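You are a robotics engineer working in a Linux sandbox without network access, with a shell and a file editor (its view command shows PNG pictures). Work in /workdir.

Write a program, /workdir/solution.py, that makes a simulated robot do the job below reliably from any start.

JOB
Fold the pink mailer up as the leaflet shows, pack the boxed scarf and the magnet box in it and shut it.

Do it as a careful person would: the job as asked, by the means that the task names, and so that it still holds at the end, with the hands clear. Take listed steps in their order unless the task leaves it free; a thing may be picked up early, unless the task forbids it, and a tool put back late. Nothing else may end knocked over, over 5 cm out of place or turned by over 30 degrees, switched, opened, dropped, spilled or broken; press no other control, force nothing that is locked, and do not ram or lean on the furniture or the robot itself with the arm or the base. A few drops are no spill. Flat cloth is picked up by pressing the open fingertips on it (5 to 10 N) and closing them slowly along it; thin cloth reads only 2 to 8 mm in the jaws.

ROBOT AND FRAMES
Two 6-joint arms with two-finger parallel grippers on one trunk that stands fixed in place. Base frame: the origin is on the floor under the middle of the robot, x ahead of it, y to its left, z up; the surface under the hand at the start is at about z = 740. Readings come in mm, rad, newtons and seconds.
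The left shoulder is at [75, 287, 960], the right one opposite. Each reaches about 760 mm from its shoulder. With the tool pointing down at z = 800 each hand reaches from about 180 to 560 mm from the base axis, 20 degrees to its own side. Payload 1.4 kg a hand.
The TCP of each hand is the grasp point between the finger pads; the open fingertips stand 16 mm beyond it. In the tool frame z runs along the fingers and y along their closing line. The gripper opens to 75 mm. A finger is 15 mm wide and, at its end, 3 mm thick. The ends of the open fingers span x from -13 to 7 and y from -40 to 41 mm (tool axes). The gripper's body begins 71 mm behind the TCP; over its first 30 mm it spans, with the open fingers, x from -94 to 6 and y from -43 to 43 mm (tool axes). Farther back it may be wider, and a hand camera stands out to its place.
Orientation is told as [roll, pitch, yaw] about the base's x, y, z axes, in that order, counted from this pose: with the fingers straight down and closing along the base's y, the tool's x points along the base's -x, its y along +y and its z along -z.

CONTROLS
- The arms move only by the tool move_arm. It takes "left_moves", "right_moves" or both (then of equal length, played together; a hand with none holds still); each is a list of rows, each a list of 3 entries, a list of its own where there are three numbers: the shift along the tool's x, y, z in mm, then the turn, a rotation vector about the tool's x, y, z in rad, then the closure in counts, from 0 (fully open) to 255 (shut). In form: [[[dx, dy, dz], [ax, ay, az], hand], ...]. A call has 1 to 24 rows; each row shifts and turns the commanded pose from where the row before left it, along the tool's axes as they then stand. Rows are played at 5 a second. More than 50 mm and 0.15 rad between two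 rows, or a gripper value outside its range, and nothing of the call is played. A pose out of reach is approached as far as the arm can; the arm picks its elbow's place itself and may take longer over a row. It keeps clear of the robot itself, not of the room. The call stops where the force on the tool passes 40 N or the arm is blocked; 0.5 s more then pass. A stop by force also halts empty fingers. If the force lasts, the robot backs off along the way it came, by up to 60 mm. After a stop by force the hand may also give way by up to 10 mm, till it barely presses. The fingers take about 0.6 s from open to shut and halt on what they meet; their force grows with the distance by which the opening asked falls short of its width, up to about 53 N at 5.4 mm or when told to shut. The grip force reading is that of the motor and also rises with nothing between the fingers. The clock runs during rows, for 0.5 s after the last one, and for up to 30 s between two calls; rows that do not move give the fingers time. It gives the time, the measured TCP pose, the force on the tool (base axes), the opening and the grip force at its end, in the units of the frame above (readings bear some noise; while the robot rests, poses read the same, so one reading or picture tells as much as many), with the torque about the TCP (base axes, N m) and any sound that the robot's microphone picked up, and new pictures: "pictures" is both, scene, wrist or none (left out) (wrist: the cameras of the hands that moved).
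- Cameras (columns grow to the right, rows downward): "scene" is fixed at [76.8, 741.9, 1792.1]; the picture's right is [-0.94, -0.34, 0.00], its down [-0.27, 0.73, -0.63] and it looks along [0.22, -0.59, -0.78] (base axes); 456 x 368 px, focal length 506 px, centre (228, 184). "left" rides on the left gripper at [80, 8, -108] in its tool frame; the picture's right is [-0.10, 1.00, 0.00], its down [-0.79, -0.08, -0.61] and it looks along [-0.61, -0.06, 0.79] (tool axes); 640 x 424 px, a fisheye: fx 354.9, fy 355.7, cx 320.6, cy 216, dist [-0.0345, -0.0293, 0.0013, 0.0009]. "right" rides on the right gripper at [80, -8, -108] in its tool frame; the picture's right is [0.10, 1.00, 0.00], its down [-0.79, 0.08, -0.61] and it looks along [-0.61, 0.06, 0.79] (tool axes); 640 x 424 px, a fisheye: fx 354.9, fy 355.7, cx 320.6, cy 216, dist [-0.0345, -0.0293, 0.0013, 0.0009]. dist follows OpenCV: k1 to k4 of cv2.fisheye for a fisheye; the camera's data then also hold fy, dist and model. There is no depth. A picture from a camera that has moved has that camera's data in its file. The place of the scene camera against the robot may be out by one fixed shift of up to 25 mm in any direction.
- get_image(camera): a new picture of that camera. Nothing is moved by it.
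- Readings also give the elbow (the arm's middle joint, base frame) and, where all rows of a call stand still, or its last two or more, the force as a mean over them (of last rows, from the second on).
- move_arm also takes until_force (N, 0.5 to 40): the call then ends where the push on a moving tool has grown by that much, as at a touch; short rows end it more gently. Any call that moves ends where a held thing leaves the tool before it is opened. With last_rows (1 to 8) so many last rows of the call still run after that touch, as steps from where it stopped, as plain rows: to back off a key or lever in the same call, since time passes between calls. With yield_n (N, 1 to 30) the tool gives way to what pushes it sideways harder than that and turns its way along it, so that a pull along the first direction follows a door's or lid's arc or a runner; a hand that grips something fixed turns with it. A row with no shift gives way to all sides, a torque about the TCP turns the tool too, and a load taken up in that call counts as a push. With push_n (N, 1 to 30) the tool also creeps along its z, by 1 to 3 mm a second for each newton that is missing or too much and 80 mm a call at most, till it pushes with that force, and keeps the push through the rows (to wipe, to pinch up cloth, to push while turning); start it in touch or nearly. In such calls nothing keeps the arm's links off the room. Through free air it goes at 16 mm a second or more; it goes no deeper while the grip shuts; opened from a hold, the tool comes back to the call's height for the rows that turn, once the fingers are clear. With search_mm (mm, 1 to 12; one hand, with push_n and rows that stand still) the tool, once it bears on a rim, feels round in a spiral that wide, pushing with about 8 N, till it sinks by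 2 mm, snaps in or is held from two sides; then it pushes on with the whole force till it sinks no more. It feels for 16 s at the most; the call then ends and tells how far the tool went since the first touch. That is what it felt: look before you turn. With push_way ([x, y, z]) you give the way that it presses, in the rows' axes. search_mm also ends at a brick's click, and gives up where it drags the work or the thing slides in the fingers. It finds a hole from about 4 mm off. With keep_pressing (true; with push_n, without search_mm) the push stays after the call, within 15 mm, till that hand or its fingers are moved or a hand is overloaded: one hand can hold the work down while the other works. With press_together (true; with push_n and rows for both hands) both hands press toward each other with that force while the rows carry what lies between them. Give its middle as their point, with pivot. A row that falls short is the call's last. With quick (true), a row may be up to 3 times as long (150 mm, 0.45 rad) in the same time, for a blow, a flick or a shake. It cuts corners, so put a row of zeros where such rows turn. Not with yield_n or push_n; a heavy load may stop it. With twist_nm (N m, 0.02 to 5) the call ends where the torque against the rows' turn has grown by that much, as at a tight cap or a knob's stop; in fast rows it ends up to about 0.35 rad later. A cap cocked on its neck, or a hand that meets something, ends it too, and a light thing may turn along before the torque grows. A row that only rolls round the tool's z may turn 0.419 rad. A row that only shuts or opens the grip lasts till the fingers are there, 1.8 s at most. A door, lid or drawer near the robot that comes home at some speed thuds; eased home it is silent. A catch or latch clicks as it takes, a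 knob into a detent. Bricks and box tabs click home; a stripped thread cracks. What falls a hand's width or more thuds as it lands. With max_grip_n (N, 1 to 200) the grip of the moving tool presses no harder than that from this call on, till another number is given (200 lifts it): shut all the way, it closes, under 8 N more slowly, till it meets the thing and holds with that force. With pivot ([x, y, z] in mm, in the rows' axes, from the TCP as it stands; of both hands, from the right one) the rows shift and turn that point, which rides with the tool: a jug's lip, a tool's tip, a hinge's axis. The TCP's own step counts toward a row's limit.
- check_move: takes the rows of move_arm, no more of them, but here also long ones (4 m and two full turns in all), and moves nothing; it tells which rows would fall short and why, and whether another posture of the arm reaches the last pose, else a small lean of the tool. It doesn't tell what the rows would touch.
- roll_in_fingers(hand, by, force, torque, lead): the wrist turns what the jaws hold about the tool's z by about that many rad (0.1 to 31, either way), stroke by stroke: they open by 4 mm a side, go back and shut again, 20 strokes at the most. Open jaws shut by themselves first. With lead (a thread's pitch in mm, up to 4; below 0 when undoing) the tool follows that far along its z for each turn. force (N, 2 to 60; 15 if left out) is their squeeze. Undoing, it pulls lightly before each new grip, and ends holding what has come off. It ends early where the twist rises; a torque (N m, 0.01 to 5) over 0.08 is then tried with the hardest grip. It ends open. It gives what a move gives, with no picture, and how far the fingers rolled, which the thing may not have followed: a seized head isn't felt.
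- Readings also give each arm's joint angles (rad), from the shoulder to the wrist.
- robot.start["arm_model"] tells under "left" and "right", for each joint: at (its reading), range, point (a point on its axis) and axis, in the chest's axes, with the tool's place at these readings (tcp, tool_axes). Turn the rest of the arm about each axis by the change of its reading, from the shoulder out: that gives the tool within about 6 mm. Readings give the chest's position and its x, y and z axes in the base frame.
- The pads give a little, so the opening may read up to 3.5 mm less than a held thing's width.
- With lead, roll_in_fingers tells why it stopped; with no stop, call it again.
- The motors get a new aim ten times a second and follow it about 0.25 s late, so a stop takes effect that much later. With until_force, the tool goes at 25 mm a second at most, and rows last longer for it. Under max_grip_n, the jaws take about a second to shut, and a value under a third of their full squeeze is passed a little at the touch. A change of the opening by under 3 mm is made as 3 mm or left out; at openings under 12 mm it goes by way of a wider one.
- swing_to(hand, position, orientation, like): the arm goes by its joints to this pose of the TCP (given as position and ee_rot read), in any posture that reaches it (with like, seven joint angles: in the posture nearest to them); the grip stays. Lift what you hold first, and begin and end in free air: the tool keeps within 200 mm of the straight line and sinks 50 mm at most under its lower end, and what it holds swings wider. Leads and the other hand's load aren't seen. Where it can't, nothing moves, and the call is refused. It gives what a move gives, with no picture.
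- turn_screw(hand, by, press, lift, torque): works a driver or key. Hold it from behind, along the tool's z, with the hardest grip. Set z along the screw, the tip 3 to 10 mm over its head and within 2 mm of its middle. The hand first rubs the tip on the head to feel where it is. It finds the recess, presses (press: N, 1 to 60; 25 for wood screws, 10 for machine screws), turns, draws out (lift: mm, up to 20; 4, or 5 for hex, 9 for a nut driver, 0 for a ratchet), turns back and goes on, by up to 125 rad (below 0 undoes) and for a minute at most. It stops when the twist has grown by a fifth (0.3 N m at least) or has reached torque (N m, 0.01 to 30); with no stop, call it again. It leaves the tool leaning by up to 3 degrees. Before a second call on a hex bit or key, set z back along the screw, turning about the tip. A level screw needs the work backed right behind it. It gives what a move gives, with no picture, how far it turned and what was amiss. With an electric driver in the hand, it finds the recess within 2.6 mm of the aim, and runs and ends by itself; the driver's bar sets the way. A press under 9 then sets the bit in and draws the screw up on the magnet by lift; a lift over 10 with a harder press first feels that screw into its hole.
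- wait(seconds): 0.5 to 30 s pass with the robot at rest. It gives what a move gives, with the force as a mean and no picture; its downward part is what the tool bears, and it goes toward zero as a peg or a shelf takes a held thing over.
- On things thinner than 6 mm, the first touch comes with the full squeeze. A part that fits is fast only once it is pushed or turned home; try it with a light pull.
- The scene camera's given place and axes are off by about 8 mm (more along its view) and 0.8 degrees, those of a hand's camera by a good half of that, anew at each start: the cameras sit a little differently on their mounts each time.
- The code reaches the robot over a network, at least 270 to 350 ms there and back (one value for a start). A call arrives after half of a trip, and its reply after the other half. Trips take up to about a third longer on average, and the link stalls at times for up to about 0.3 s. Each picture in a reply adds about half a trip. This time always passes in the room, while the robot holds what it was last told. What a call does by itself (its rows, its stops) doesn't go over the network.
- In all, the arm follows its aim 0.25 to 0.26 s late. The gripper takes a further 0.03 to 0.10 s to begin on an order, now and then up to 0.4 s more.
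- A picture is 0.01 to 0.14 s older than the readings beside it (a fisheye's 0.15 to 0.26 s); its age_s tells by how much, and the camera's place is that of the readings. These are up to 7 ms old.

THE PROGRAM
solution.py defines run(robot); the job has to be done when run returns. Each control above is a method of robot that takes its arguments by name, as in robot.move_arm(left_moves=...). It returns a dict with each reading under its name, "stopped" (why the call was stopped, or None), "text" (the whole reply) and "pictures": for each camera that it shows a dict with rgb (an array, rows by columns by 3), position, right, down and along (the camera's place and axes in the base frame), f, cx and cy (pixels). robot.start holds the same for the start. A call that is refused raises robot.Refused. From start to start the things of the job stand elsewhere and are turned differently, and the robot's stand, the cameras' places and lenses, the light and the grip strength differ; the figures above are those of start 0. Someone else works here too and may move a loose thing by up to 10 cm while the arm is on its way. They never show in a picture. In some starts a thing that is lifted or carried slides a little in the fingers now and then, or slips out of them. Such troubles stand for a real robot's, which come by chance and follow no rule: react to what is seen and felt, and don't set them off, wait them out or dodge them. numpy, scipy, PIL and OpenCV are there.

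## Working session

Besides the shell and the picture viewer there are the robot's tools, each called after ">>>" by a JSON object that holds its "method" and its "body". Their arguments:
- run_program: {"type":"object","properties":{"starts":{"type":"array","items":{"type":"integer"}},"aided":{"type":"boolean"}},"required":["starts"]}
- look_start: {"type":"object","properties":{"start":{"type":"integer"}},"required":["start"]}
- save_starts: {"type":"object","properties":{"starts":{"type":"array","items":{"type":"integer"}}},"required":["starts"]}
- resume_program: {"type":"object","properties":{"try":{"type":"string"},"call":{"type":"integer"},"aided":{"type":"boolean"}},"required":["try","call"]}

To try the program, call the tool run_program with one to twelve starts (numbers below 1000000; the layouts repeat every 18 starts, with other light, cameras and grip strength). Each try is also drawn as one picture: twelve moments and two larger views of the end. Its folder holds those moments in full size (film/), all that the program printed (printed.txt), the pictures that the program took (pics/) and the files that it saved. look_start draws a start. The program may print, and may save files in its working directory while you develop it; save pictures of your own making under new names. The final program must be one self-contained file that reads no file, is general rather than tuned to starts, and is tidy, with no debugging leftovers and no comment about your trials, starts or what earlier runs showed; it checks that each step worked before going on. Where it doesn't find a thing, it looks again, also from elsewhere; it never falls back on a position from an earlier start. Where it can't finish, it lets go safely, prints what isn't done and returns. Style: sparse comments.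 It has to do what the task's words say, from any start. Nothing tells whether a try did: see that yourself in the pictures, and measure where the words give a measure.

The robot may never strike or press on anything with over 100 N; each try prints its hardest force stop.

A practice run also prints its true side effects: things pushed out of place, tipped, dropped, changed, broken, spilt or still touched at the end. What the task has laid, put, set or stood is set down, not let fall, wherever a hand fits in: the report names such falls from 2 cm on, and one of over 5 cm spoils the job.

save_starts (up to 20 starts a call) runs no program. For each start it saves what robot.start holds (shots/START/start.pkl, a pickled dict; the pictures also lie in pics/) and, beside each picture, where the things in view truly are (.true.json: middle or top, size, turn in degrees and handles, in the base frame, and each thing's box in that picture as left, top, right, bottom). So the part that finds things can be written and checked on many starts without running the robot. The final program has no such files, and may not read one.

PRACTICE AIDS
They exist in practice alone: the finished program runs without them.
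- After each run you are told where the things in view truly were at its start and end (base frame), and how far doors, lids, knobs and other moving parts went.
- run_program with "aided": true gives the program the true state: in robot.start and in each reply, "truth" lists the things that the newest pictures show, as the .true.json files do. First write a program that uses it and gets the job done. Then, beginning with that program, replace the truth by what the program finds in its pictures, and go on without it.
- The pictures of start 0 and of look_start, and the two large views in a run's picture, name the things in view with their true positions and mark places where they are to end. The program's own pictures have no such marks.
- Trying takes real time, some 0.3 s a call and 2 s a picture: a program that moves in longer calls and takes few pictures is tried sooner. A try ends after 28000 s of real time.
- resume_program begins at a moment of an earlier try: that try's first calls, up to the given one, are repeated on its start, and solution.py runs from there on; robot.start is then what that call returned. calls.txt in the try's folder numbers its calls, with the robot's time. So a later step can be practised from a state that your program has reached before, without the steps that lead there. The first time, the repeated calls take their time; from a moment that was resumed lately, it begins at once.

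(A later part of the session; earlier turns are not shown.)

```bash
cd /workdir && ls && wc -l dev/*.py && cat dev/job.py
```

```text
dev
mk.sh
pics
runs
shots
solution.py
start0
tmp
    63 dev/base1.py
    33 dev/cam.py
    54 dev/clear.py
   110 dev/dev.py
    47 dev/exp.py
   193 dev/eye.py
     6 dev/film.py
    13 dev/hdr.py
     4 dev/ids.py
   481 dev/job.py
    93 dev/kin.py
    55 dev/model.py
     8 dev/off.py
    14 dev/rep.py
   227 dev/rig.py
    13 dev/sheet.py
   207 dev/sim.py
    85 dev/track0.py
     9 dev/try.py
    29 dev/var.py
    25 dev/x1.py
    64 dev/x2.py
    80 dev/x3.py
    89 dev/x4.py
    65 dev/x5.py
    70 dev/x6.py
    28 dev/x7.py
    47 dev/x8.py
    29 dev/x9.py
  2241 total


WORK_X = 408
FINE = False


def span(a, b, step):
    return np.linspace(a, b, 1 + max(1, math.ceil(abs(b - a) / step)))


def along(table, t):
    """The columns of a table of rows, interpolated at t on its first column."""
    table = np.array(table, float)
    return [np.interp(t, table[:, 0], column) for column in table.T[1:]]


def wall_axes(end, wall, ear=0):
    """Up a wall (end: -1 front, 1 back), out along its ear, and the ear's inward normal."""
    (c, s), (C, S) = cs(wall), cs(ear)
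    inward, side = vec(-end * s, 0, c), vec(0, 1, 0)
    return vec(end * c, 0, s), C * side + S * inward, C * inward - S * side


def ear_point(end, wall, ear, up, out, off=0):
    u, d, n = wall_axes(end, wall, ear)
    return vec(WALL_X * end, EAR_Y, CARD / 2) + up * u + out * d - off * n


def ear_pinch(end, table, wall, camera_up=False, opening=0):
    """The tool on an ear; the table's rows are wall angle, ear angle, slant of the fingers, up and out."""
    ear, slant, up, out = along(table, wall)
    u, d, _ = wall_axes(end, wall, ear)
    c, s = cs(slant)
    return tool(ear_point(end, wall, ear, up, out), -(c * d + s * u), (c * u - s * d) * (1 if camera_up else -1),
                TIP + [0, max(0, opening / 2 - 2), 0])


BACK_ARC = [(0, 42, -5, 38, 23), (20, 42, 10, 38, 23), (58, 38, 28, 38, 24), (80, 15, 29, 39, 24),
            (100, -15, 29, 39, 24), (130, -24, 29, 39, 24), (158, -35, 29, 39, 24)]
FRONT_LIFT = [(0, 42, 0, 38, 16), (30, 42, 18, 39, 16), (70, 28, 42, 41, 16), (95, 12, 46, 42, 16)]
FRONT_ARC = [(50, 20, 32, 38, 14), (70, 15, 32, 38, 14), (95, -10, 32, 38, 14), (130, -22, 32, 38, 14),
             (165, -38, 32, 37, 14)]
EAR_LIFT = [(6, 0), (14, 1), (24, 5), (32, 9.5), (38, 15)]
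SIDE_LIFT = [(6, 0), (14, 0), (34, -2), (48, 2), (58, 8), (70, 16), (82, 27)]
# ear angle, then the tool's ahead, inward and camera bearing
SWEEP = {-1: [(-25, 25, 34, 247), (20, 25, 27, 245), (60, 20, 26, 243), (100, 10, 26, 240), (150, -11, 28, 249)],
         1: [(-50, -2, 28, 208), (20, -2, 30, 232), (50, 13, 36, 240), (100, 25, 42, 243), (150, 35, 44, 246)]}
# the inner fingertip's x, y and z, the tool's ahead and inward lean and the opening
ROLL = [(-13, 199, 7, 27, 38, 0), (-13, 192, 20, 27, 38, 0), (-13, 181, 41, 27, 38, 0), (-13, 163, 63, 27, 38, 14),
        (-13, 141, 79, 27, 36, 40), (-13, 119, 89, 27, 34, 64), (-13, 96, 94, 27, 32, 64), (-13, 76, 91, 27, 32, 64),
        (-13, 62, 83, 27, 32, 64), (-13, 53, 71, 27, 30, 64), (-13, 50, 57, 27, 24, 62), (-13, 53, 44, 27, 16, 54),
        (-13, 60, 32, 27, 12, 42), (-9, 62, 21, 30, 6, 36), (-6, 65, 13, 31, 0, 30)]
PINCH = [(-6, 70, 15, 31, 0, 22), (-6, 75, 18, 31, 0, 14), (-6, 80, 22, 31, 0, 8)]
ITEMS = {'boxed scarf': (120, 54, 18), 'magnet box': (72, 46, 16)}


def astride(x, y, z, ahead=27, inward=0, opening=0):
    return pose((x, y, z), ahead, inward, 180, TIP - [0, opening / 2, 0])


def flap(name, back, lid, angle):
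    """A flap of the lid as a frame: origin on its crease, x along the lid, y outward, z into the box."""
    F = fold({'back': back, 'lid': lid, name: angle})[name]
    origin = {'wingL': (115.3, WING_Y), 'tuck': (219.7, 0), 'lid': (115.3, 0)}[name]
    return F @ frame(p=[*origin, CARD / 2])


def flap_pinch(F, x, y, slant):
    c, s = cs(slant)
    return F @ tool((x, y, 0), vec(-c, -s, 0), vec(-s, c, 0))


class Job(Rig):
    def calibrate(self):
        over = pose((-30, 110, 110), 10, 15, 180)
        shots = {arm: [] for arm in self.arms}
        for opening in (75, 0):
            self.go({arm: [over] for arm in self.arms}, opening=opening, still=4)
            for arm in self.arms:
                shots[arm].append((View(self.robot.get_image(camera=arm.name)['pictures'][arm.name]), arm.opening))
        for arm in self.arms:
            arm.lens = find_lens(arm.s, shots[arm])
            self.look(arm)

    def park(self, *arms):
        self.go({arm: [pose((-50, 220, 130), 10, 20, 150)] for arm in arms})

    def hold(self, arm, x, y, ahead, inward, camera, force=20):
        def at(z):
            return pose((x, y, z), ahead, inward, camera)
        arm.go(shifted(at(105), (-15, 40, 0)), at(80), at(20), opening=0, still=2)
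        self.look(arm)
        arm.settle(at(9), tries=1, near=2)
        for less in (0, 3, 6):
            arm.press(5, rows=4)
            if arm.press(force - less, rows=6, keep_pressing=True):
                return
        raise Trouble('the mailer could not be held down')

    def unhold(self, arm):
        arm.rise(20)
        T = arm.pose()
        arm.go(shifted(T, (-10, 10, 70)), shifted(T, (-25, 90, 95)))
        self.park(arm)

    def pry(self, arm, x, edge, lift, ahead, preload, opening=75):
        """Lift a flap off the table by the friction of one finger pad on its cut edge; lift has rows of up, inward."""
        def at(gap, z):
            return pose((x, edge + gap, z), ahead, 7, 188, vec(7, opening / 2, 14.5))
        arm.go(at(25, 85), at(10, 60), at(7, 13), opening=opening, still=2)
        self.look(arm)
        arm.settle(at(4, 4), tries=1)
        arm.press(7, rows=5)
        self.note(arm, 'down', False)
        arm.press(3, by=(0, -preload, 0), rows=5)
        self.note(arm, 'preloaded', False)
        inward, top = self.mailer[:3, 1] * -arm.s, lift[-1][0]
        path = [shifted(arm.aim, inward * along(lift, up)[0] + UP * up) for up in span(6, top, 3.5)]
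        self.play({arm: [(T, arm.grip) for T in path + path[-1:]]})
        self.note(arm, 'pried')
        arm.sag = np.zeros(6)
        arm.go(at(14, top + 2), still=1)
        arm.level(0)
        self.look(arm)

    def pry_ear(self, arm, end):
        for preload in (20, 26, 32):
            self.pry(arm, end * 80, 134.5, EAR_LIFT, 18 if end > 0 else 5, preload)
            if arm.angle('bear' if end > 0 else 'fear') > 10:
                return
        raise Trouble('an ear would not lift off the table')

    def take_ear(self, arm, at):
        T = at(0, 36)
        arm.go(shifted(T, (0, 62, 40)), opening=36)
        arm.settle(shifted(T, (0, 45, -3)), 1)
        self.look(arm)
        low = UP * (4 - apply(T, TIP + [0, 16, 0])[2])
        arm.settle(shifted(T, low + (0, 36, 0)), 1)
        arm.go(shifted(T, low + (0, 12, 0)), shifted(T, (0, -2, -1)), step=8, still=1)
        arm.go(*[at(0, o) for o in (29, 22, 15, 8)], opening=(29, 22, 15, 8), still=1)
        arm.set_grip(0, rows=4, max_grip_n=25)
        self.note(arm, 'grip')

    def turn(self, arm, at, *stops):
        for a, b in zip(stops, stops[1:]):
            arm.go(*[at(t) for t in span(a, b, 4)[1:]], still=1)
            self.note(arm, f'turn {b}')

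    def let_go(self, arm, T):
        self.drift = 15
        arm.set_grip(26, max_grip_n=200)
        arm.go(shifted(T, -T[:3, 2] * 50 + (0, 10, 0)), still=1)
        self.look(arm)
        arm.go(shifted(T, -T[:3, 2] * 70 + (-15, 35, 20)))

    def push_blank(self, end, x):
        """Both hands push on the side panels' edges at this end till the mailer's middle is at x, square."""
        def at(gap, z):
            return pose((end * (49.7 + gap), 186, z), 0, 33, 90)
        self.go({arm: [shifted(at(12, 70), (0, 25, 0)), at(12, 16)] for arm in self.arms}, opening=0, still=2)
        for arm in self.arms:
            self.look(arm)
            arm.settle(at(12, 5), tries=1, near=2)
        goal = frame(p=[x, self.mailer[1, 3], TABLE])
        way = {arm: goal @ arm.own(at(1.5, 0)) for arm in self.arms}
        self.press({arm: np.zeros(3) for arm in self.arms}, 2, rows=4)
        for gain in (1, 1.2):
            by = {arm: (apply(way[arm], TIP) - apply(arm.in_base(), TIP)) * [gain, 0, 0] for arm in self.arms}
            self.press(by, 2, rows=3 + int(max(abs(b[0]) for b in by.values()) / 8))
        self.press({arm: vec(end * 16, 0, 0) for arm in self.arms}, 1, rows=3)
        self.mailer = goal
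        for arm in self.arms:
            arm.rise(15)
        self.go({arm: [shifted(at(15, 70), (0, 25, 0))] for arm in self.arms}, still=1)
        for arm in self.arms:
            self.look(arm)

    def square(self, nearer_only=False):
        x, yaw = self.mailer[0, 3], math.degrees(math.asin(self.mailer[1, 0]))
        ahead = 186 * abs(cs(yaw)[1])
        if x > WORK_X + 12 or abs(yaw) > 5:
            self.push_blank(1, min(WORK_X, x - ahead))
        if self.mailer[0, 3] < WORK_X - 12 and not nearer_only:
            self.push_blank(-1, WORK_X)

    def worker(self):
        return self.left if self.mailer[1, 3] < 5 else self.right

    def back_wall(self):
        arm = self.worker()
        self.park(arm)
        self.hold(arm.other, -8, 42, 18, 20, 90)
        self.pry_ear(arm, 1)

        def at(wall, opening=0):
            tilt, yaw = along([(60, 0, 0), (80, 2, 0), (105, 2, 0), (125, 0, 4), (155, 0, 12)], wall)
            return frame(rz(yaw) @ rx(tilt), UP * 1.5 * tilt) @ ear_pinch(1, BACK_ARC, wall, False, opening)
        self.take_ear(arm, at)
        self.turn(arm, at, 0, 40, 65)
        arm.set_grip(0, max_grip_n=200)
        self.turn(arm, at, 65, 92)
        self.unhold(arm.other)
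        self.mailer = frame(p=[WORK_X, self.mailer[1, 3], TABLE])
        arm.go(at(100), step=10)
        self.turn(arm, at, 100, 140, 162)
        self.robot.wait(seconds=10)
        self.turn(arm, at, 162, 97, 72)
        self.let_go(arm, at(72))

    def front_wall(self):
        arm = self.worker()
        self.park(arm)
        self.hold(arm.other, 14, 52, 5, 25, 76)
        self.pry_ear(arm, -1)

        def at(wall, opening=0):
            return ear_pinch(-1, FRONT_LIFT, wall, True, opening)
        self.take_ear(arm, at)
        self.turn(arm, at, 0, 60, 96, 65)
        self.let_go(arm, at(65))

    def front_over(self):
        arm = self.worker()

        def at(wall):
            return ear_pinch(-1, FRONT_ARC, wall)
        start = max(self.angles['front'], 50)
        T = at(start)
        arm.go(pose((-90, 170, 110), 10, 35, 150), shifted(T, -T[:3, 2] * 70), opening=34)
        arm.settle(shifted(T, -T[:3, 2] * 45), 1)
        self.look(arm)
        arm.go(T, step=10, still=1)
        arm.set_grip(0, rows=4, max_grip_n=200)
        self.turn(arm, at, start, 120, 157)
        self.robot.wait(seconds=10)
        self.turn(arm, at, 157, 97)
        self.let_go(arm, at(97))

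    def hold_floor(self, arm):
        self.hold(arm, -12, 47, 10, 14, 88)

    def sweep_ear(self, arm, end):
        wall, ear = ('back', 'bear') if end > 0 else ('front', 'fear')

        def at(angle):
            lean = along([(0, self.angles[wall]), (40, 86), (100, 86), (160, 78)], angle)[0]
            return pose(ear_point(end, lean, angle, 19, 32, 4.5), *along(SWEEP[end], angle))
        for _ in range(3):
            if self.angles[wall] < 76:
                self.nudge(arm, end)
            first = min(arm.angle(ear), 0) - 30
            wide = shifted(at(first), (end * 8, 42, 8))
            arm.go(pose((end * 25, 190, 110), 5, 28, 240), shifted(wide, (0, 20, 55)), wide, opening=0, still=2)
            self.look(arm)
            arm.settle(shifted(at(first), (end * 6, 26, 0)), tries=1, near=3)
            stops = (first, 20, 60, 110, 158) if FINE else (first, 158)
            for a, b in zip(stops, stops[1:]):
                arm.go(*[at(t) for t in span(a, b, 10)], step=12, still=2 if b < 150 else 10)
                self.note(arm, f'swept {b}')
            arm.go(*[at(a) for a in span(158, 60, 14)[1:]])
            arm.go(shifted(at(60), (0, 45, 30)), shifted(at(60), (-10 * end, 65, 75)), still=1)
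            self.look(arm)
            if arm.angle(ear) > 66:
                return
        raise Trouble('an ear would not stay folded in')

    def nudge(self, arm, end):
        """Push a wall upright from outside, the back one by the lid's wing."""
        def at(angle):
            if end < 0:
                return pose(ear_point(-1, angle, 0, 42, -12, 4.5), 22, 25, 245)
            F = fold({**self.angles, 'back': angle, 'wingL': arm.angle('wing')})
            return pose(apply(F['wingL'], [176, 113, -3]), -3, 42, 95)
        first = self.angles['back'] - 10 if end > 0 else self.angles['front'] - 22
        arm.go(pose((0, 200, 140), 5, 30, 170), shifted(at(first), (0, 55, 35)), at(first), opening=0, still=1)
        arm.go(*[at(a) for a in span(first, 97, 6)], step=10, still=1)
        self.note(arm, 'nudged')
        arm.go(*[at(a) for a in span(97, 68, 6)], shifted(at(68), (0, 55, 35)), step=15)
        arm.go(pose((0, 190, 120), 5, 30, 170), still=1)
        self.look(arm)

    def roll_side(self, arm):
        for preload in (26, 30, 26, 34):
            self.pry(arm, -6, 214.7, SIDE_LIFT, 22, preload, opening=56)
            if 2 * arm.angle('outer') + arm.angle('top') + arm.angle('inner') > 6:
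                break
        else:
            raise Trouble('a side would not lift off the table')
        arm.go(astride(-13, 238, 60, 27, 25), astride(-13, 232, 16, 27, 38), opening=0, still=2)
        self.look(arm)
        arm.settle(astride(-13, 224, 7, 27, 38), 1)
        for rows in (ROLL[:8], ROLL[8:]):
            arm.go(*[astride(*row) for row in rows], opening=[row[-1] for row in rows], step=10, still=1)
            self.note(arm, 'roll')
        self.heard = ''
        arm.go(*[astride(*row) for row in PINCH], opening=[row[-1] for row in PINCH], step=2, still=2)
        self.note(arm, 'pinched')
        for force in (12, 22, 27):
            arm.press(force, rows=6)
            self.note(arm, f'pressed {force}')
            if 'click' in self.heard:
                arm.press(14, rows=3, keep_pressing=True)
                return
        raise Trouble('a side did not latch')

    def leave_wall(self, *arms):
        for arm in arms:
            arm.sag, arm.aim, arm.grip = np.zeros(6), arm.read(), closure(24)
        self.play({arm: [(arm.aim, arm.grip)] * 3 for arm in arms})
        self.go({arm: [astride(-6, 85, 30, 31), astride(-12, 85, 78, 31)] for arm in arms}, step=15, still=1)

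    def lean_lid(self, arm):
        """Bend the lid back, to make room for the wrists over the box."""
        def at(lid):
            return pose(apply(flap('lid', 86, 0, lid), (80, 58, 3)), 46, 12, 170)
        self.leave_wall(arm)
        arm.go(*[at(a) for a in span(25, -44, 6)], opening=0, step=12, still=3)
        self.note(arm, 'lid leant')
        arm.go(at(-15), at(20), astride(-12, 85, 90, 31))

    def seat_walls(self):
        self.go({arm: [astride(-6, 84.5, 76, 24)] for arm in self.arms}, opening=4, still=2)
        for arm in self.arms:
            self.look(arm)
            arm.settle(astride(-6, 84.5, 71, 24), 1)
        for force in (5, 15, 24):
            self.press({arm: np.zeros(3) for arm in self.arms}, force, rows=5)
        for arm in self.arms:
            self.note(arm, 'seated')
            arm.rise(25)
        self.go({arm: [astride(-25, 110, 120, 24)] for arm in self.arms}, still=1)
        for arm in self.arms:
            self.look(arm)
        self.park(*self.arms)

    def pack(self, name, level):
        length, width, height = ITEMS[name]
        arm = self.left if (inv(self.mailer) @ self.items[name])[1, 3] > 0 else self.right
        lean = 12

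        def on_item(up):
            U = arm.own(inv(self.mailer) @ self.items[name])
            bearing = math.degrees(math.atan2(U[1, 0], U[0, 0])) % 180
            return frame(rz(bearing - 90), [*U[:2, 3], 0]) @ pose((0, 0, up), 0, lean, 90)
        arm.go(on_item(100), opening=75, still=2)
        self.find(arm, name)
        arm.settle(on_item(45), 1)
        self.find(arm, name)
        arm.settle(on_item(28), 1)
        arm.go(on_item(7), step=10, still=2)
        arm.set_grip(0, rows=4, max_grip_n=30)
        self.note(arm, 'gripped')

        def in_box(up, y=0):
            return pose((1, y, level + 9 + up), 4, lean, 90)
        arm.go(on_item(60), in_box(72 - level, 170), in_box(72 - level), still=2)
        self.look(arm)
        arm.settle(in_box(70 - level), 1)
        arm.go(in_box(6), step=12, still=1)
        arm.press(4, rows=5)
        self.note(arm, 'down')
        arm.set_grip(width + 7, rows=3, max_grip_n=200)
        arm.rise(12)
        arm.go(in_box(75 - level), step=15, still=1)
        self.look(arm)
        self.find(arm, name)
        self.park(arm)

    def fold_wings(self):
        def at(back, lid, wing):
            return flap_pinch(flap('wingL', back, lid, wing), 60, 30, 42)
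        back, lid = self.angles['back'], self.angles['lid']

        def first(arm, away=0):
            T = at(back, lid, arm.angle('wing'))
            T = frame(at(90, -4, arm.angle('wing'))[:3, :3], T[:3, 3])
            return shifted(T, -T[:3, 2] * away)
        self.go({arm: [first(arm, 75), first(arm, 50)] for arm in self.arms}, opening=50, still=2)
        for arm in self.arms:
            self.look(arm)
        back, lid = self.angles['back'], self.angles['lid']
        self.go({arm: [first(arm)] for arm in self.arms}, step=12, still=1)
        self.go({arm: [first(arm)] for arm in self.arms}, opening=0, still=5, max_grip_n=25)
        for a, b in ((0, 50), (50, 108), (108, 58)):
            self.go({arm: [at(89, np.interp(w, (0, 50), (-4, 8)), w) for w in span(a, b, 6)] for arm in self.arms}, still=1)
            self.note(self.left, f'wings {b}')
        T = at(89, 8, 58)
        self.go({arm: [T] for arm in self.arms}, opening=30, still=3, max_grip_n=200)
        self.go({arm: [shifted(T, -T[:3, 2] * 55)] for arm in self.arms}, step=15, still=1)
        for arm in self.arms:
            self.look(arm)
        self.park(*self.arms)

    def fold_tuck(self):
        arm = self.worker()

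        def at(lid, tuck):
            return flap_pinch(flap('tuck', self.angles['back'], lid, tuck), 24, 40, 35)
        T = at(self.angles['lid'], self.angles['tuck'])
        arm.go(shifted(T, -T[:3, 2] * 60 + (0, 40, -10)), shifted(T, -T[:3, 2] * 55), opening=50, still=2)
        self.look(arm)
        lid, first = self.angles['lid'], self.angles['tuck']
        arm.go(at(lid, first), step=12, still=1)
        arm.set_grip(0, rows=4, max_grip_n=40)
        arm.go(*[at(lid, t) for t in span(first, 84, 6)], still=2)
        self.note(arm, 'tuck')
        arm.go(*[at(lid, t) for t in span(84, 44, 6)], still=1)
        T = at(lid, 44)
        arm.set_grip(36, max_grip_n=200)
        arm.go(shifted(T, -T[:3, 2] * 55), step=15, still=1)
        self.look(arm)
        self.park(arm)

    def lower_lid(self):
        """Hold both wings in with the fingertips and draw the lid down by them."""
        def at(lid, wing):
            return pose(apply(flap('wingL', 89, lid, wing), (70, 30, -3)), 30, 30, 175)
        lid = self.angles['lid'] + self.angles['back'] - 89
        self.go({arm: [shifted(at(lid, 15), (0, 50, 20)), shifted(at(lid, 35), (0, 22, 0))] for arm in self.arms}, opening=0, still=2)
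        for arm in self.arms:
            self.look(arm)
        lid = self.angles['lid'] + self.angles['back'] - 89
        for arm in self.arms:
            arm.settle(shifted(at(lid, 40), (0, 10, 0)), 1)
        self.go({arm: [at(lid, w) for w in span(45, 100, 8)] + [shifted(at(lid, 100), (0, -9, 0))] for arm in self.arms}, step=8, still=2)
        for arm in self.arms:
            self.note(arm, 'wings in')
        for a, b in ((lid, 30), (30, 62)):
            self.go({arm: [shifted(at(t, 100), (0, -9, -4)) for t in span(a, b, 4)] for arm in self.arms}, still=2)
            self.note(self.left, f'lid {b}')
        self.go({arm: [shifted(at(62, 90), (0, 30, 8)), shifted(at(62, 90), (-10, 70, 50))] for arm in self.arms}, step=15, still=1)
        for arm in self.arms:
            self.look(arm)
        self.park(*self.arms)

    def shut_lid(self):
        """The near finger turns the tuck flap in while the far one presses the lid down."""
        arm = self.worker()

        def on_tuck(lid, tuck, r=38):
            return apply(flap('tuck', 89, lid, tuck), (r, 22, -1.5))

        def on_lid(lid):
            return apply(flap('lid', 89, 0, lid), (70, 22, -1.5))

        def near(lid, tuck, ahead, opening):
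            return pose(on_tuck(lid, tuck), ahead, 15, 90, TIP + [0, -NEAR * opening / 2, 0])

        def far(lid, ahead, opening):
            return pose(on_lid(lid), ahead, 15, 90, TIP + [0, NEAR * opening / 2, 0])

        def both(lid, tuck):
            gap = on_lid(lid) - on_tuck(lid, tuck)
            ahead, opening = math.degrees(math.atan2(gap[2], gap[0])), np.linalg.norm(gap)
            return near(lid, tuck, ahead, opening), opening
        lid, first = self.angles['lid'], self.angles['tuck']
        arm.go(shifted(near(lid, first, 5, 70), (-10, 60, 45)), shifted(near(lid, first, 5, 70), (0, 0, 25)), opening=70, still=2)
        self.look(arm)
        lid, first = self.angles['lid'], self.angles['tuck']
        arm.settle(shifted(near(lid, first, 5, 70), (0, 0, 12)), 1)
        arm.go(*[near(lid + (t - first) * .08, t, 5, 70) for t in span(first, 85, 8)], step=10, still=1)
        self.note(arm, 'tuck down')
        lid += (85 - first) * .08
        for part_ in ([(lid, t) for t in span(90, 122, 8)], [(a, 122) for a in span(lid, 69, 4)]):
            poses, openings = zip(*[both(*row) for row in part_])
            arm.go(*poses, opening=openings, step=10, still=2)
            self.note(arm, 'vee')
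        arm.go(far(70, 20, 50), far(72, 15, 62), far(74, 12, 72), opening=(50, 62, 72), step=6, still=1)
        self.note(arm, 'opened')
        arm.go(*[far(a, 12, 72) for a in span(74, 90, 4)], still=1)
        arm.press(10, rows=8)
        self.note(arm, 'pressed')
        self.robot.wait(seconds=10)
        arm.rise(20)
        arm.go(shifted(far(90, 12, 72), (0, 0, 50)), shifted(far(90, 12, 72), (-20, 90, 70)), still=1)
        self.look(arm)
        self.park(arm)


NEAR = 1
```

```bash
cd /workdir && cat dev/rig.py && cat dev/model.py
```

```text
TIP = vec(3, 0, 14.5)
UP = vec(0, 0, 1)
TRUNK = vec(-60, -430, 835), vec(175, 430, 890)
MIRROR = np.diag([1.0, -1.0, 1.0, 1.0])


class Trouble(Exception):
    pass


def cs(deg):
    return math.cos(math.radians(deg)), math.sin(math.radians(deg))


def tool(point, z, x, at=TIP):
    z = unit(z)
    x = unit(x - z * (z @ x))
    R = np.c_[x, np.cross(z, x), z]
    return frame(R, np.asarray(point, float) - R @ at)


def pose(point, ahead, inward, camera, at=TIP):
    """The tool with its point `at` here, the fingers tipped ahead and inward, the camera on this bearing."""
    z = vec(math.tan(math.radians(ahead)), -math.tan(math.radians(inward)), -1)
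    return tool(point, z, vec(*cs(camera), 0), at)


def shifted(T, by):
    return frame(T[:3, :3], T[:3, 3] + by)


def between(A, B, step, turn=0.12):
    w, d = rv(A[:3, :3].T @ B[:3, :3]), B[:3, 3] - A[:3, 3]
    n = max(1, math.ceil(np.linalg.norm(d) / step), math.ceil(np.linalg.norm(w) / turn))
    return [frame(A[:3, :3] @ rm(w * k / n), A[:3, 3] + d * k / n) for k in range(1, n + 1)]


def closure(opening):
    return int(round(255 * (1 - min(max(opening, 0), 75) / 75)))


class Arm:
    """Poses are in the mailer's frame, mirrored for the right arm so that +y is the arm's own side."""

    def __init__(self, rig, name):
        self.rig, self.name, self.s = rig, name, SIDE[name]
        self.offset = np.zeros(6)
        self.sag = np.zeros(6)
        self.lens = None
        self.seen = False
        self.aim = self.read()
        self.grip = closure(self.opening)

    @property
    def opening(self):
        return self.rig.last[self.name + '_opening']

    @property
    def other(self):
        return self.rig.right if self.s > 0 else self.rig.left

    def angle(self, name):
        return self.rig.angles[name if name in PANELS else part(name, self.s)]

    def own(self, T):
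        return T if self.s > 0 else MIRROR @ T @ MIRROR

    def read(self):
        last = self.rig.last
        return frame(Rot.from_euler('xyz', last[self.name + '_ee_rot']).as_matrix() @ R0, last[self.name + '_position'])

    def q(self):
        return joints(self.name, self.read())[0]

    def in_base(self):
        return links(self.name, self.q() + self.offset)[-1]

    def pose(self):
        return self.own(inv(self.rig.mailer) @ self.in_base())

    def tip(self, at=TIP):
        return apply(self.pose(), at)

    def solve(self, T):
        return joints(self.name, self.rig.mailer @ self.own(T))[0] - self.offset

    def slack(self, T):
        U = self.rig.mailer @ self.own(T)
        V = links(self.name, self.solve(T))[-1]
        camera = apply(V, [80, 8 * self.s, -117])
        gap = np.linalg.norm(camera - np.clip(camera, *TRUNK)) - 40
        return min(joints(self.name, U)[1], joints(self.name, V)[1], gap / 150)

    def within_reach(self, T):
        """T itself, or T leaned a little about the fingertip where the arm would pass a limit or meet the trunk."""
        tip = apply(T, TIP)

        def lean(w):
            return frame(rm(w), tip - rm(w) @ tip) @ T
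        for _ in range(14):
            slack = self.slack(T)
            if slack > 0.015:
                return T
            T = lean(0.018 * unit([self.slack(lean(w)) - slack + 1e-9 for w in np.eye(3) * .004]))
        raise Trouble(f'the {self.name} arm does not reach {tip.round()}')

    def route(self, poses, step):
        out, A = [], self.aim
        for T in map(self.within_reach, poses):
            q = np.clip(self.solve(T) + self.sag, LIMITS[:, 0] + .01, LIMITS[:, 1] - .01)
            B = links(self.name, q)[-1]
            leg = between(A, B, step)
            if min(joints(self.name, U)[1] for U in leg) < 0:
                q0, leg = joints(self.name, A)[0], [A]
                for t in np.linspace(0, 1, 2 + int(abs(q - q0).max() / .08))[1:]:
                    leg += between(leg[-1], links(self.name, q0 + t * (q - q0))[-1], step)
                leg = leg[1:]
            out.append(leg)
            A = B
        return out

    def go(self, *poses, **how):
        return self.rig.go({self: poses}, **how)

    def settle(self, T, tries=2, near=1.2, **how):
        """Come to rest at T, making up for sag and friction."""
        T = self.within_reach(T)
        self.go(T, still=2, **how)
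        for _ in range(tries):
            if np.linalg.norm(self.tip() - apply(T, TIP)) < near:
                break
            self.sag = np.clip(self.sag + 0.9 * (self.solve(T) - self.q()), -.06, .06)
            self.go(T, still=2)

    def set_grip(self, opening, rows=2, **how):
        self.grip = closure(opening)
        return self.rig.play({self: [(self.aim, self.grip)] * rows}, **how)

    def press(self, force, by=(0, 0, 0), rows=6, **how):
        """Push on what lies below with this force while sliding by so much."""
        return self.rig.press({self: self.rig.mailer[:3, :3] @ (vec(1, self.s, 1) * by)}, force, rows, **how)

    def level(self, by):
        """Pressing lets the robot's own aim creep down; take its height from the readings again."""
        self.aim = shifted(self.aim, UP * (self.read()[2, 3] + by - self.aim[2, 3]))

    def rise(self, by):
        self.sag = np.zeros(6)
        path = between(self.aim, shifted(self.aim, UP * by), 12)
        self.rig.play({self: [(T, self.grip) for T in path + path[-1:]]})
        self.level(1)


class Rig:
    def __init__(self, robot):
        self.robot, self.last = robot, robot.start
        self.mailer = np.eye(4)
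        self.angles = dict.fromkeys(CREASES, 0.0)
        self.left, self.right = Arm(self, 'left'), Arm(self, 'right')
        self.arms = (self.left, self.right)
        self.heard = ''
        self.drift = 2

    def go(self, targets, step=30, opening=None, still=0, **how):
        """Take each arm through its poses; opening is one number or one for each pose."""
        legs = {arm: arm.route(poses, step) for arm, poses in targets.items()}
        paths = {}
        for arm, route in legs.items():
            grips = [arm.grip] * len(route) if opening is None else \
                [closure(o) for o in np.broadcast_to(opening, len(route))]
            paths[arm], before = [], arm.grip
            for leg, grip in zip(route, grips):
                paths[arm] += [(T, round(before + (grip - before) * (k + 1) / len(leg))) for k, T in enumerate(leg)]
                before = grip
        n = max(map(len, paths.values())) + still
        return self.play({arm: p + p[-1:] * (n - len(p)) for arm, p in paths.items()}, **how)

    def press(self, shifts, force, rows, **how):
        self.drift = 12
        way = sum(arm.in_base()[:3, :3].T @ -UP for arm in shifts) / len(shifts)
        paths = {arm: [(shifted(arm.aim, by * (k + 1) / rows), arm.grip) for k in range(rows)] for arm, by in shifts.items()}
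        return self.play(paths, push_n=force, push_way=unit(way).tolist(), **how)

    def play(self, paths, **how):
        """Send the rows; False if the robot cut them short."""
        n, first = len(next(iter(paths.values()))), 0
        while first < n:
            rows = {}
            for arm, path in paths.items():
                rows[arm.name + '_moves'] = moves = []
                for T, grip in path[first:first + 24]:
                    T = between(arm.aim, T, 48, .145)[0]
                    d = inv(arm.aim) @ T
                    moves.append([d[:3, 3].tolist(), rv(d[:3, :3]).tolist(), int(grip)])
                    arm.aim, arm.grip = T, grip
            self.last = self.robot.move_arm(**rows, pictures='none', **how)
            text = self.last['text']
            self.heard += ' '.join(line for line in text.split('\n') if line.startswith(('heard', 'sound')))
            short = bool(self.last['stopped']) or 'out of reach' in text or 'would meet' in text
            for arm in paths:
                if short:
                    arm.aim = arm.read()
                elif 'push_n' in how:
                    arm.level(-how['push_n'] / 3)
            slipped = re.search(r'stopped in row (\d+).*left the tool', text)
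            if short and not slipped:
                return False
            first += int(slipped[1]) if slipped else 24
        return True

    def fuse(self, arm, hand):
        """Share what a picture told of the hand's place between the mailer's place and the arm's offsets."""
        M, q = self.mailer, arm.q()
        loose = np.radians(vec(.3, .5, .5, .9, .9, .9) if arm.seen else vec(2, 2, 2, 3, 3, 3))

        def place(x):
            return M @ frame(rz(x[2]), [x[0], x[1], 0])

        def misfit(x):
            offset = joints(arm.name, place(x) @ hand)[0] - q
            return np.r_[(offset - arm.offset) / loose, offset / .08, x / (self.drift * vec(1, 1, .35))]

        self.mailer = place(least_squares(misfit, np.zeros(3), diff_step=None).x)
        arm.offset = joints(arm.name, self.mailer @ hand)[0] - q
        arm.seen, self.drift = True, 3


# The mailer's die line in its own frame: origin under the middle of the floor panel, x toward the lid.
CARD = 2.7
TABLE = 740.0
WALL_X, WALL_Y, WALL_H, TOP_W, INNER_H = 54.0, 88.0, 61.3, 7.0, 58.4
EAR_Y, WING_Y, LID_L, TUCK_L = 85.3, 77.5, 104.4, 54.3


def die_line():
    """name: (parent, point on the crease, crease axis, outline); a third number 1 starts a cut edge."""
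    notch = [(-114.3 + 10.5 * math.sin(a), -10.5 * math.cos(a), 1) for a in np.linspace(0, math.pi, 7)]
    corner = [(259, 71.6, 1), (266.5, 67.3, 1), (272, 61, 1), (274, 55, 1)]
    panels = {
        'floor': (None, (0, 0), (1, 0), [(-54, -88, 0), (54, -88, 0), (54, 88, 0), (-54, 88, 0)]),
        'front': ('floor', (-54, 0), (0, 1),
                  [(-54, -85.3, 0), (-54, 85.3, 0), (-114.3, 85.3, 1)] + notch[::-1] + [(-114.3, -85.3, 0)]),
        'back': ('floor', (54, 0), (0, -1), [(54, -85.3, 0), (115.3, -85.3, 0), (115.3, 85.3, 0), (54, 85.3, 0)]),
        'lid': ('back', (115.3, 0), (0, -1), [(115.3, -77.5, 0), (219.7, -77.5, 0), (219.7, 77.5, 0), (115.3, 77.5, 0)]),
        'tuck': ('lid', (219.7, 0), (0, -1),
                 [(219.7, -72.3, 1)] + [(x, -y, c) for x, y, c in corner] + corner[::-1] + [(219.7, 72.3, 0)])}
    half = {
        'fear': ('front', 85.3, [(-57, 85.3, 1), (-57, 130.5, 1), (-61, 134.5, 1), (-96.5, 134.5, 1), (-110.8, 110, 1),
                                 (-112.5, 85.3, 0)]),
        'bear': ('back', 85.3, [(57, 85.3, 1), (57, 130.5, 1), (61, 134.5, 1), (97.2, 134.5, 1), (111.3, 110, 1),
                                (112.8, 85.3, 0)]),
        'outer': ('floor', 88, [(-55.3, 88, 1), (-55.3, 149.3, 0), (55.3, 149.3, 1), (55.3, 88, 0)]),
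        'top': ('outer', 149.3, [(-51.4, 149.3, 1), (-51.1, 156.3, 0), (51.1, 156.3, 1), (51.4, 149.3, 0)]),
        'inner': ('top', 156.3, [(-51.1, 156.3, 1), (-48.3, 214.7, 1), (-39, 214.7, 0), (-17, 214.7, 1), (17, 214.7, 0),
                                 (39, 214.7, 1), (48.3, 214.7, 1), (51.1, 156.3, 0)]),
        'wing': ('lid', 77.5, [(117.3, 77.5, 0), (119.7, 88.3, 1), (125.2, 98.6, 1), (136, 110.5, 1), (149.4, 121, 1),
                               (161.8, 128.7, 1), (194.5, 128.7, 1), (212.6, 77.5, 0)])}
    for s in (1, -1):
        for name, (parent, y, outline) in half.items():
            panels[part(name, s)] = (part(parent, s) if parent in half else parent, (0, s * y), (s, 0),
                                     [(a, s * b, c) for a, b, c in outline])
    return panels


def part(name, s):
    return name + ('L' if s > 0 else 'R')


PANELS = die_line()
CREASES = [n for n in PANELS if n != 'floor']


def fold(angles):
    """Each panel's move from the flat blank to these crease angles (degrees)."""
    out = {'floor': np.eye(4)}
    for name in CREASES:
        parent, at, axis, _ = PANELS[name]
        R, p = rm(vec(*axis, 0) * math.radians(angles.get(name, 0))), vec(*at, CARD / 2)
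        out[name] = out[parent] @ frame(R, p - R @ p)
    return out
```

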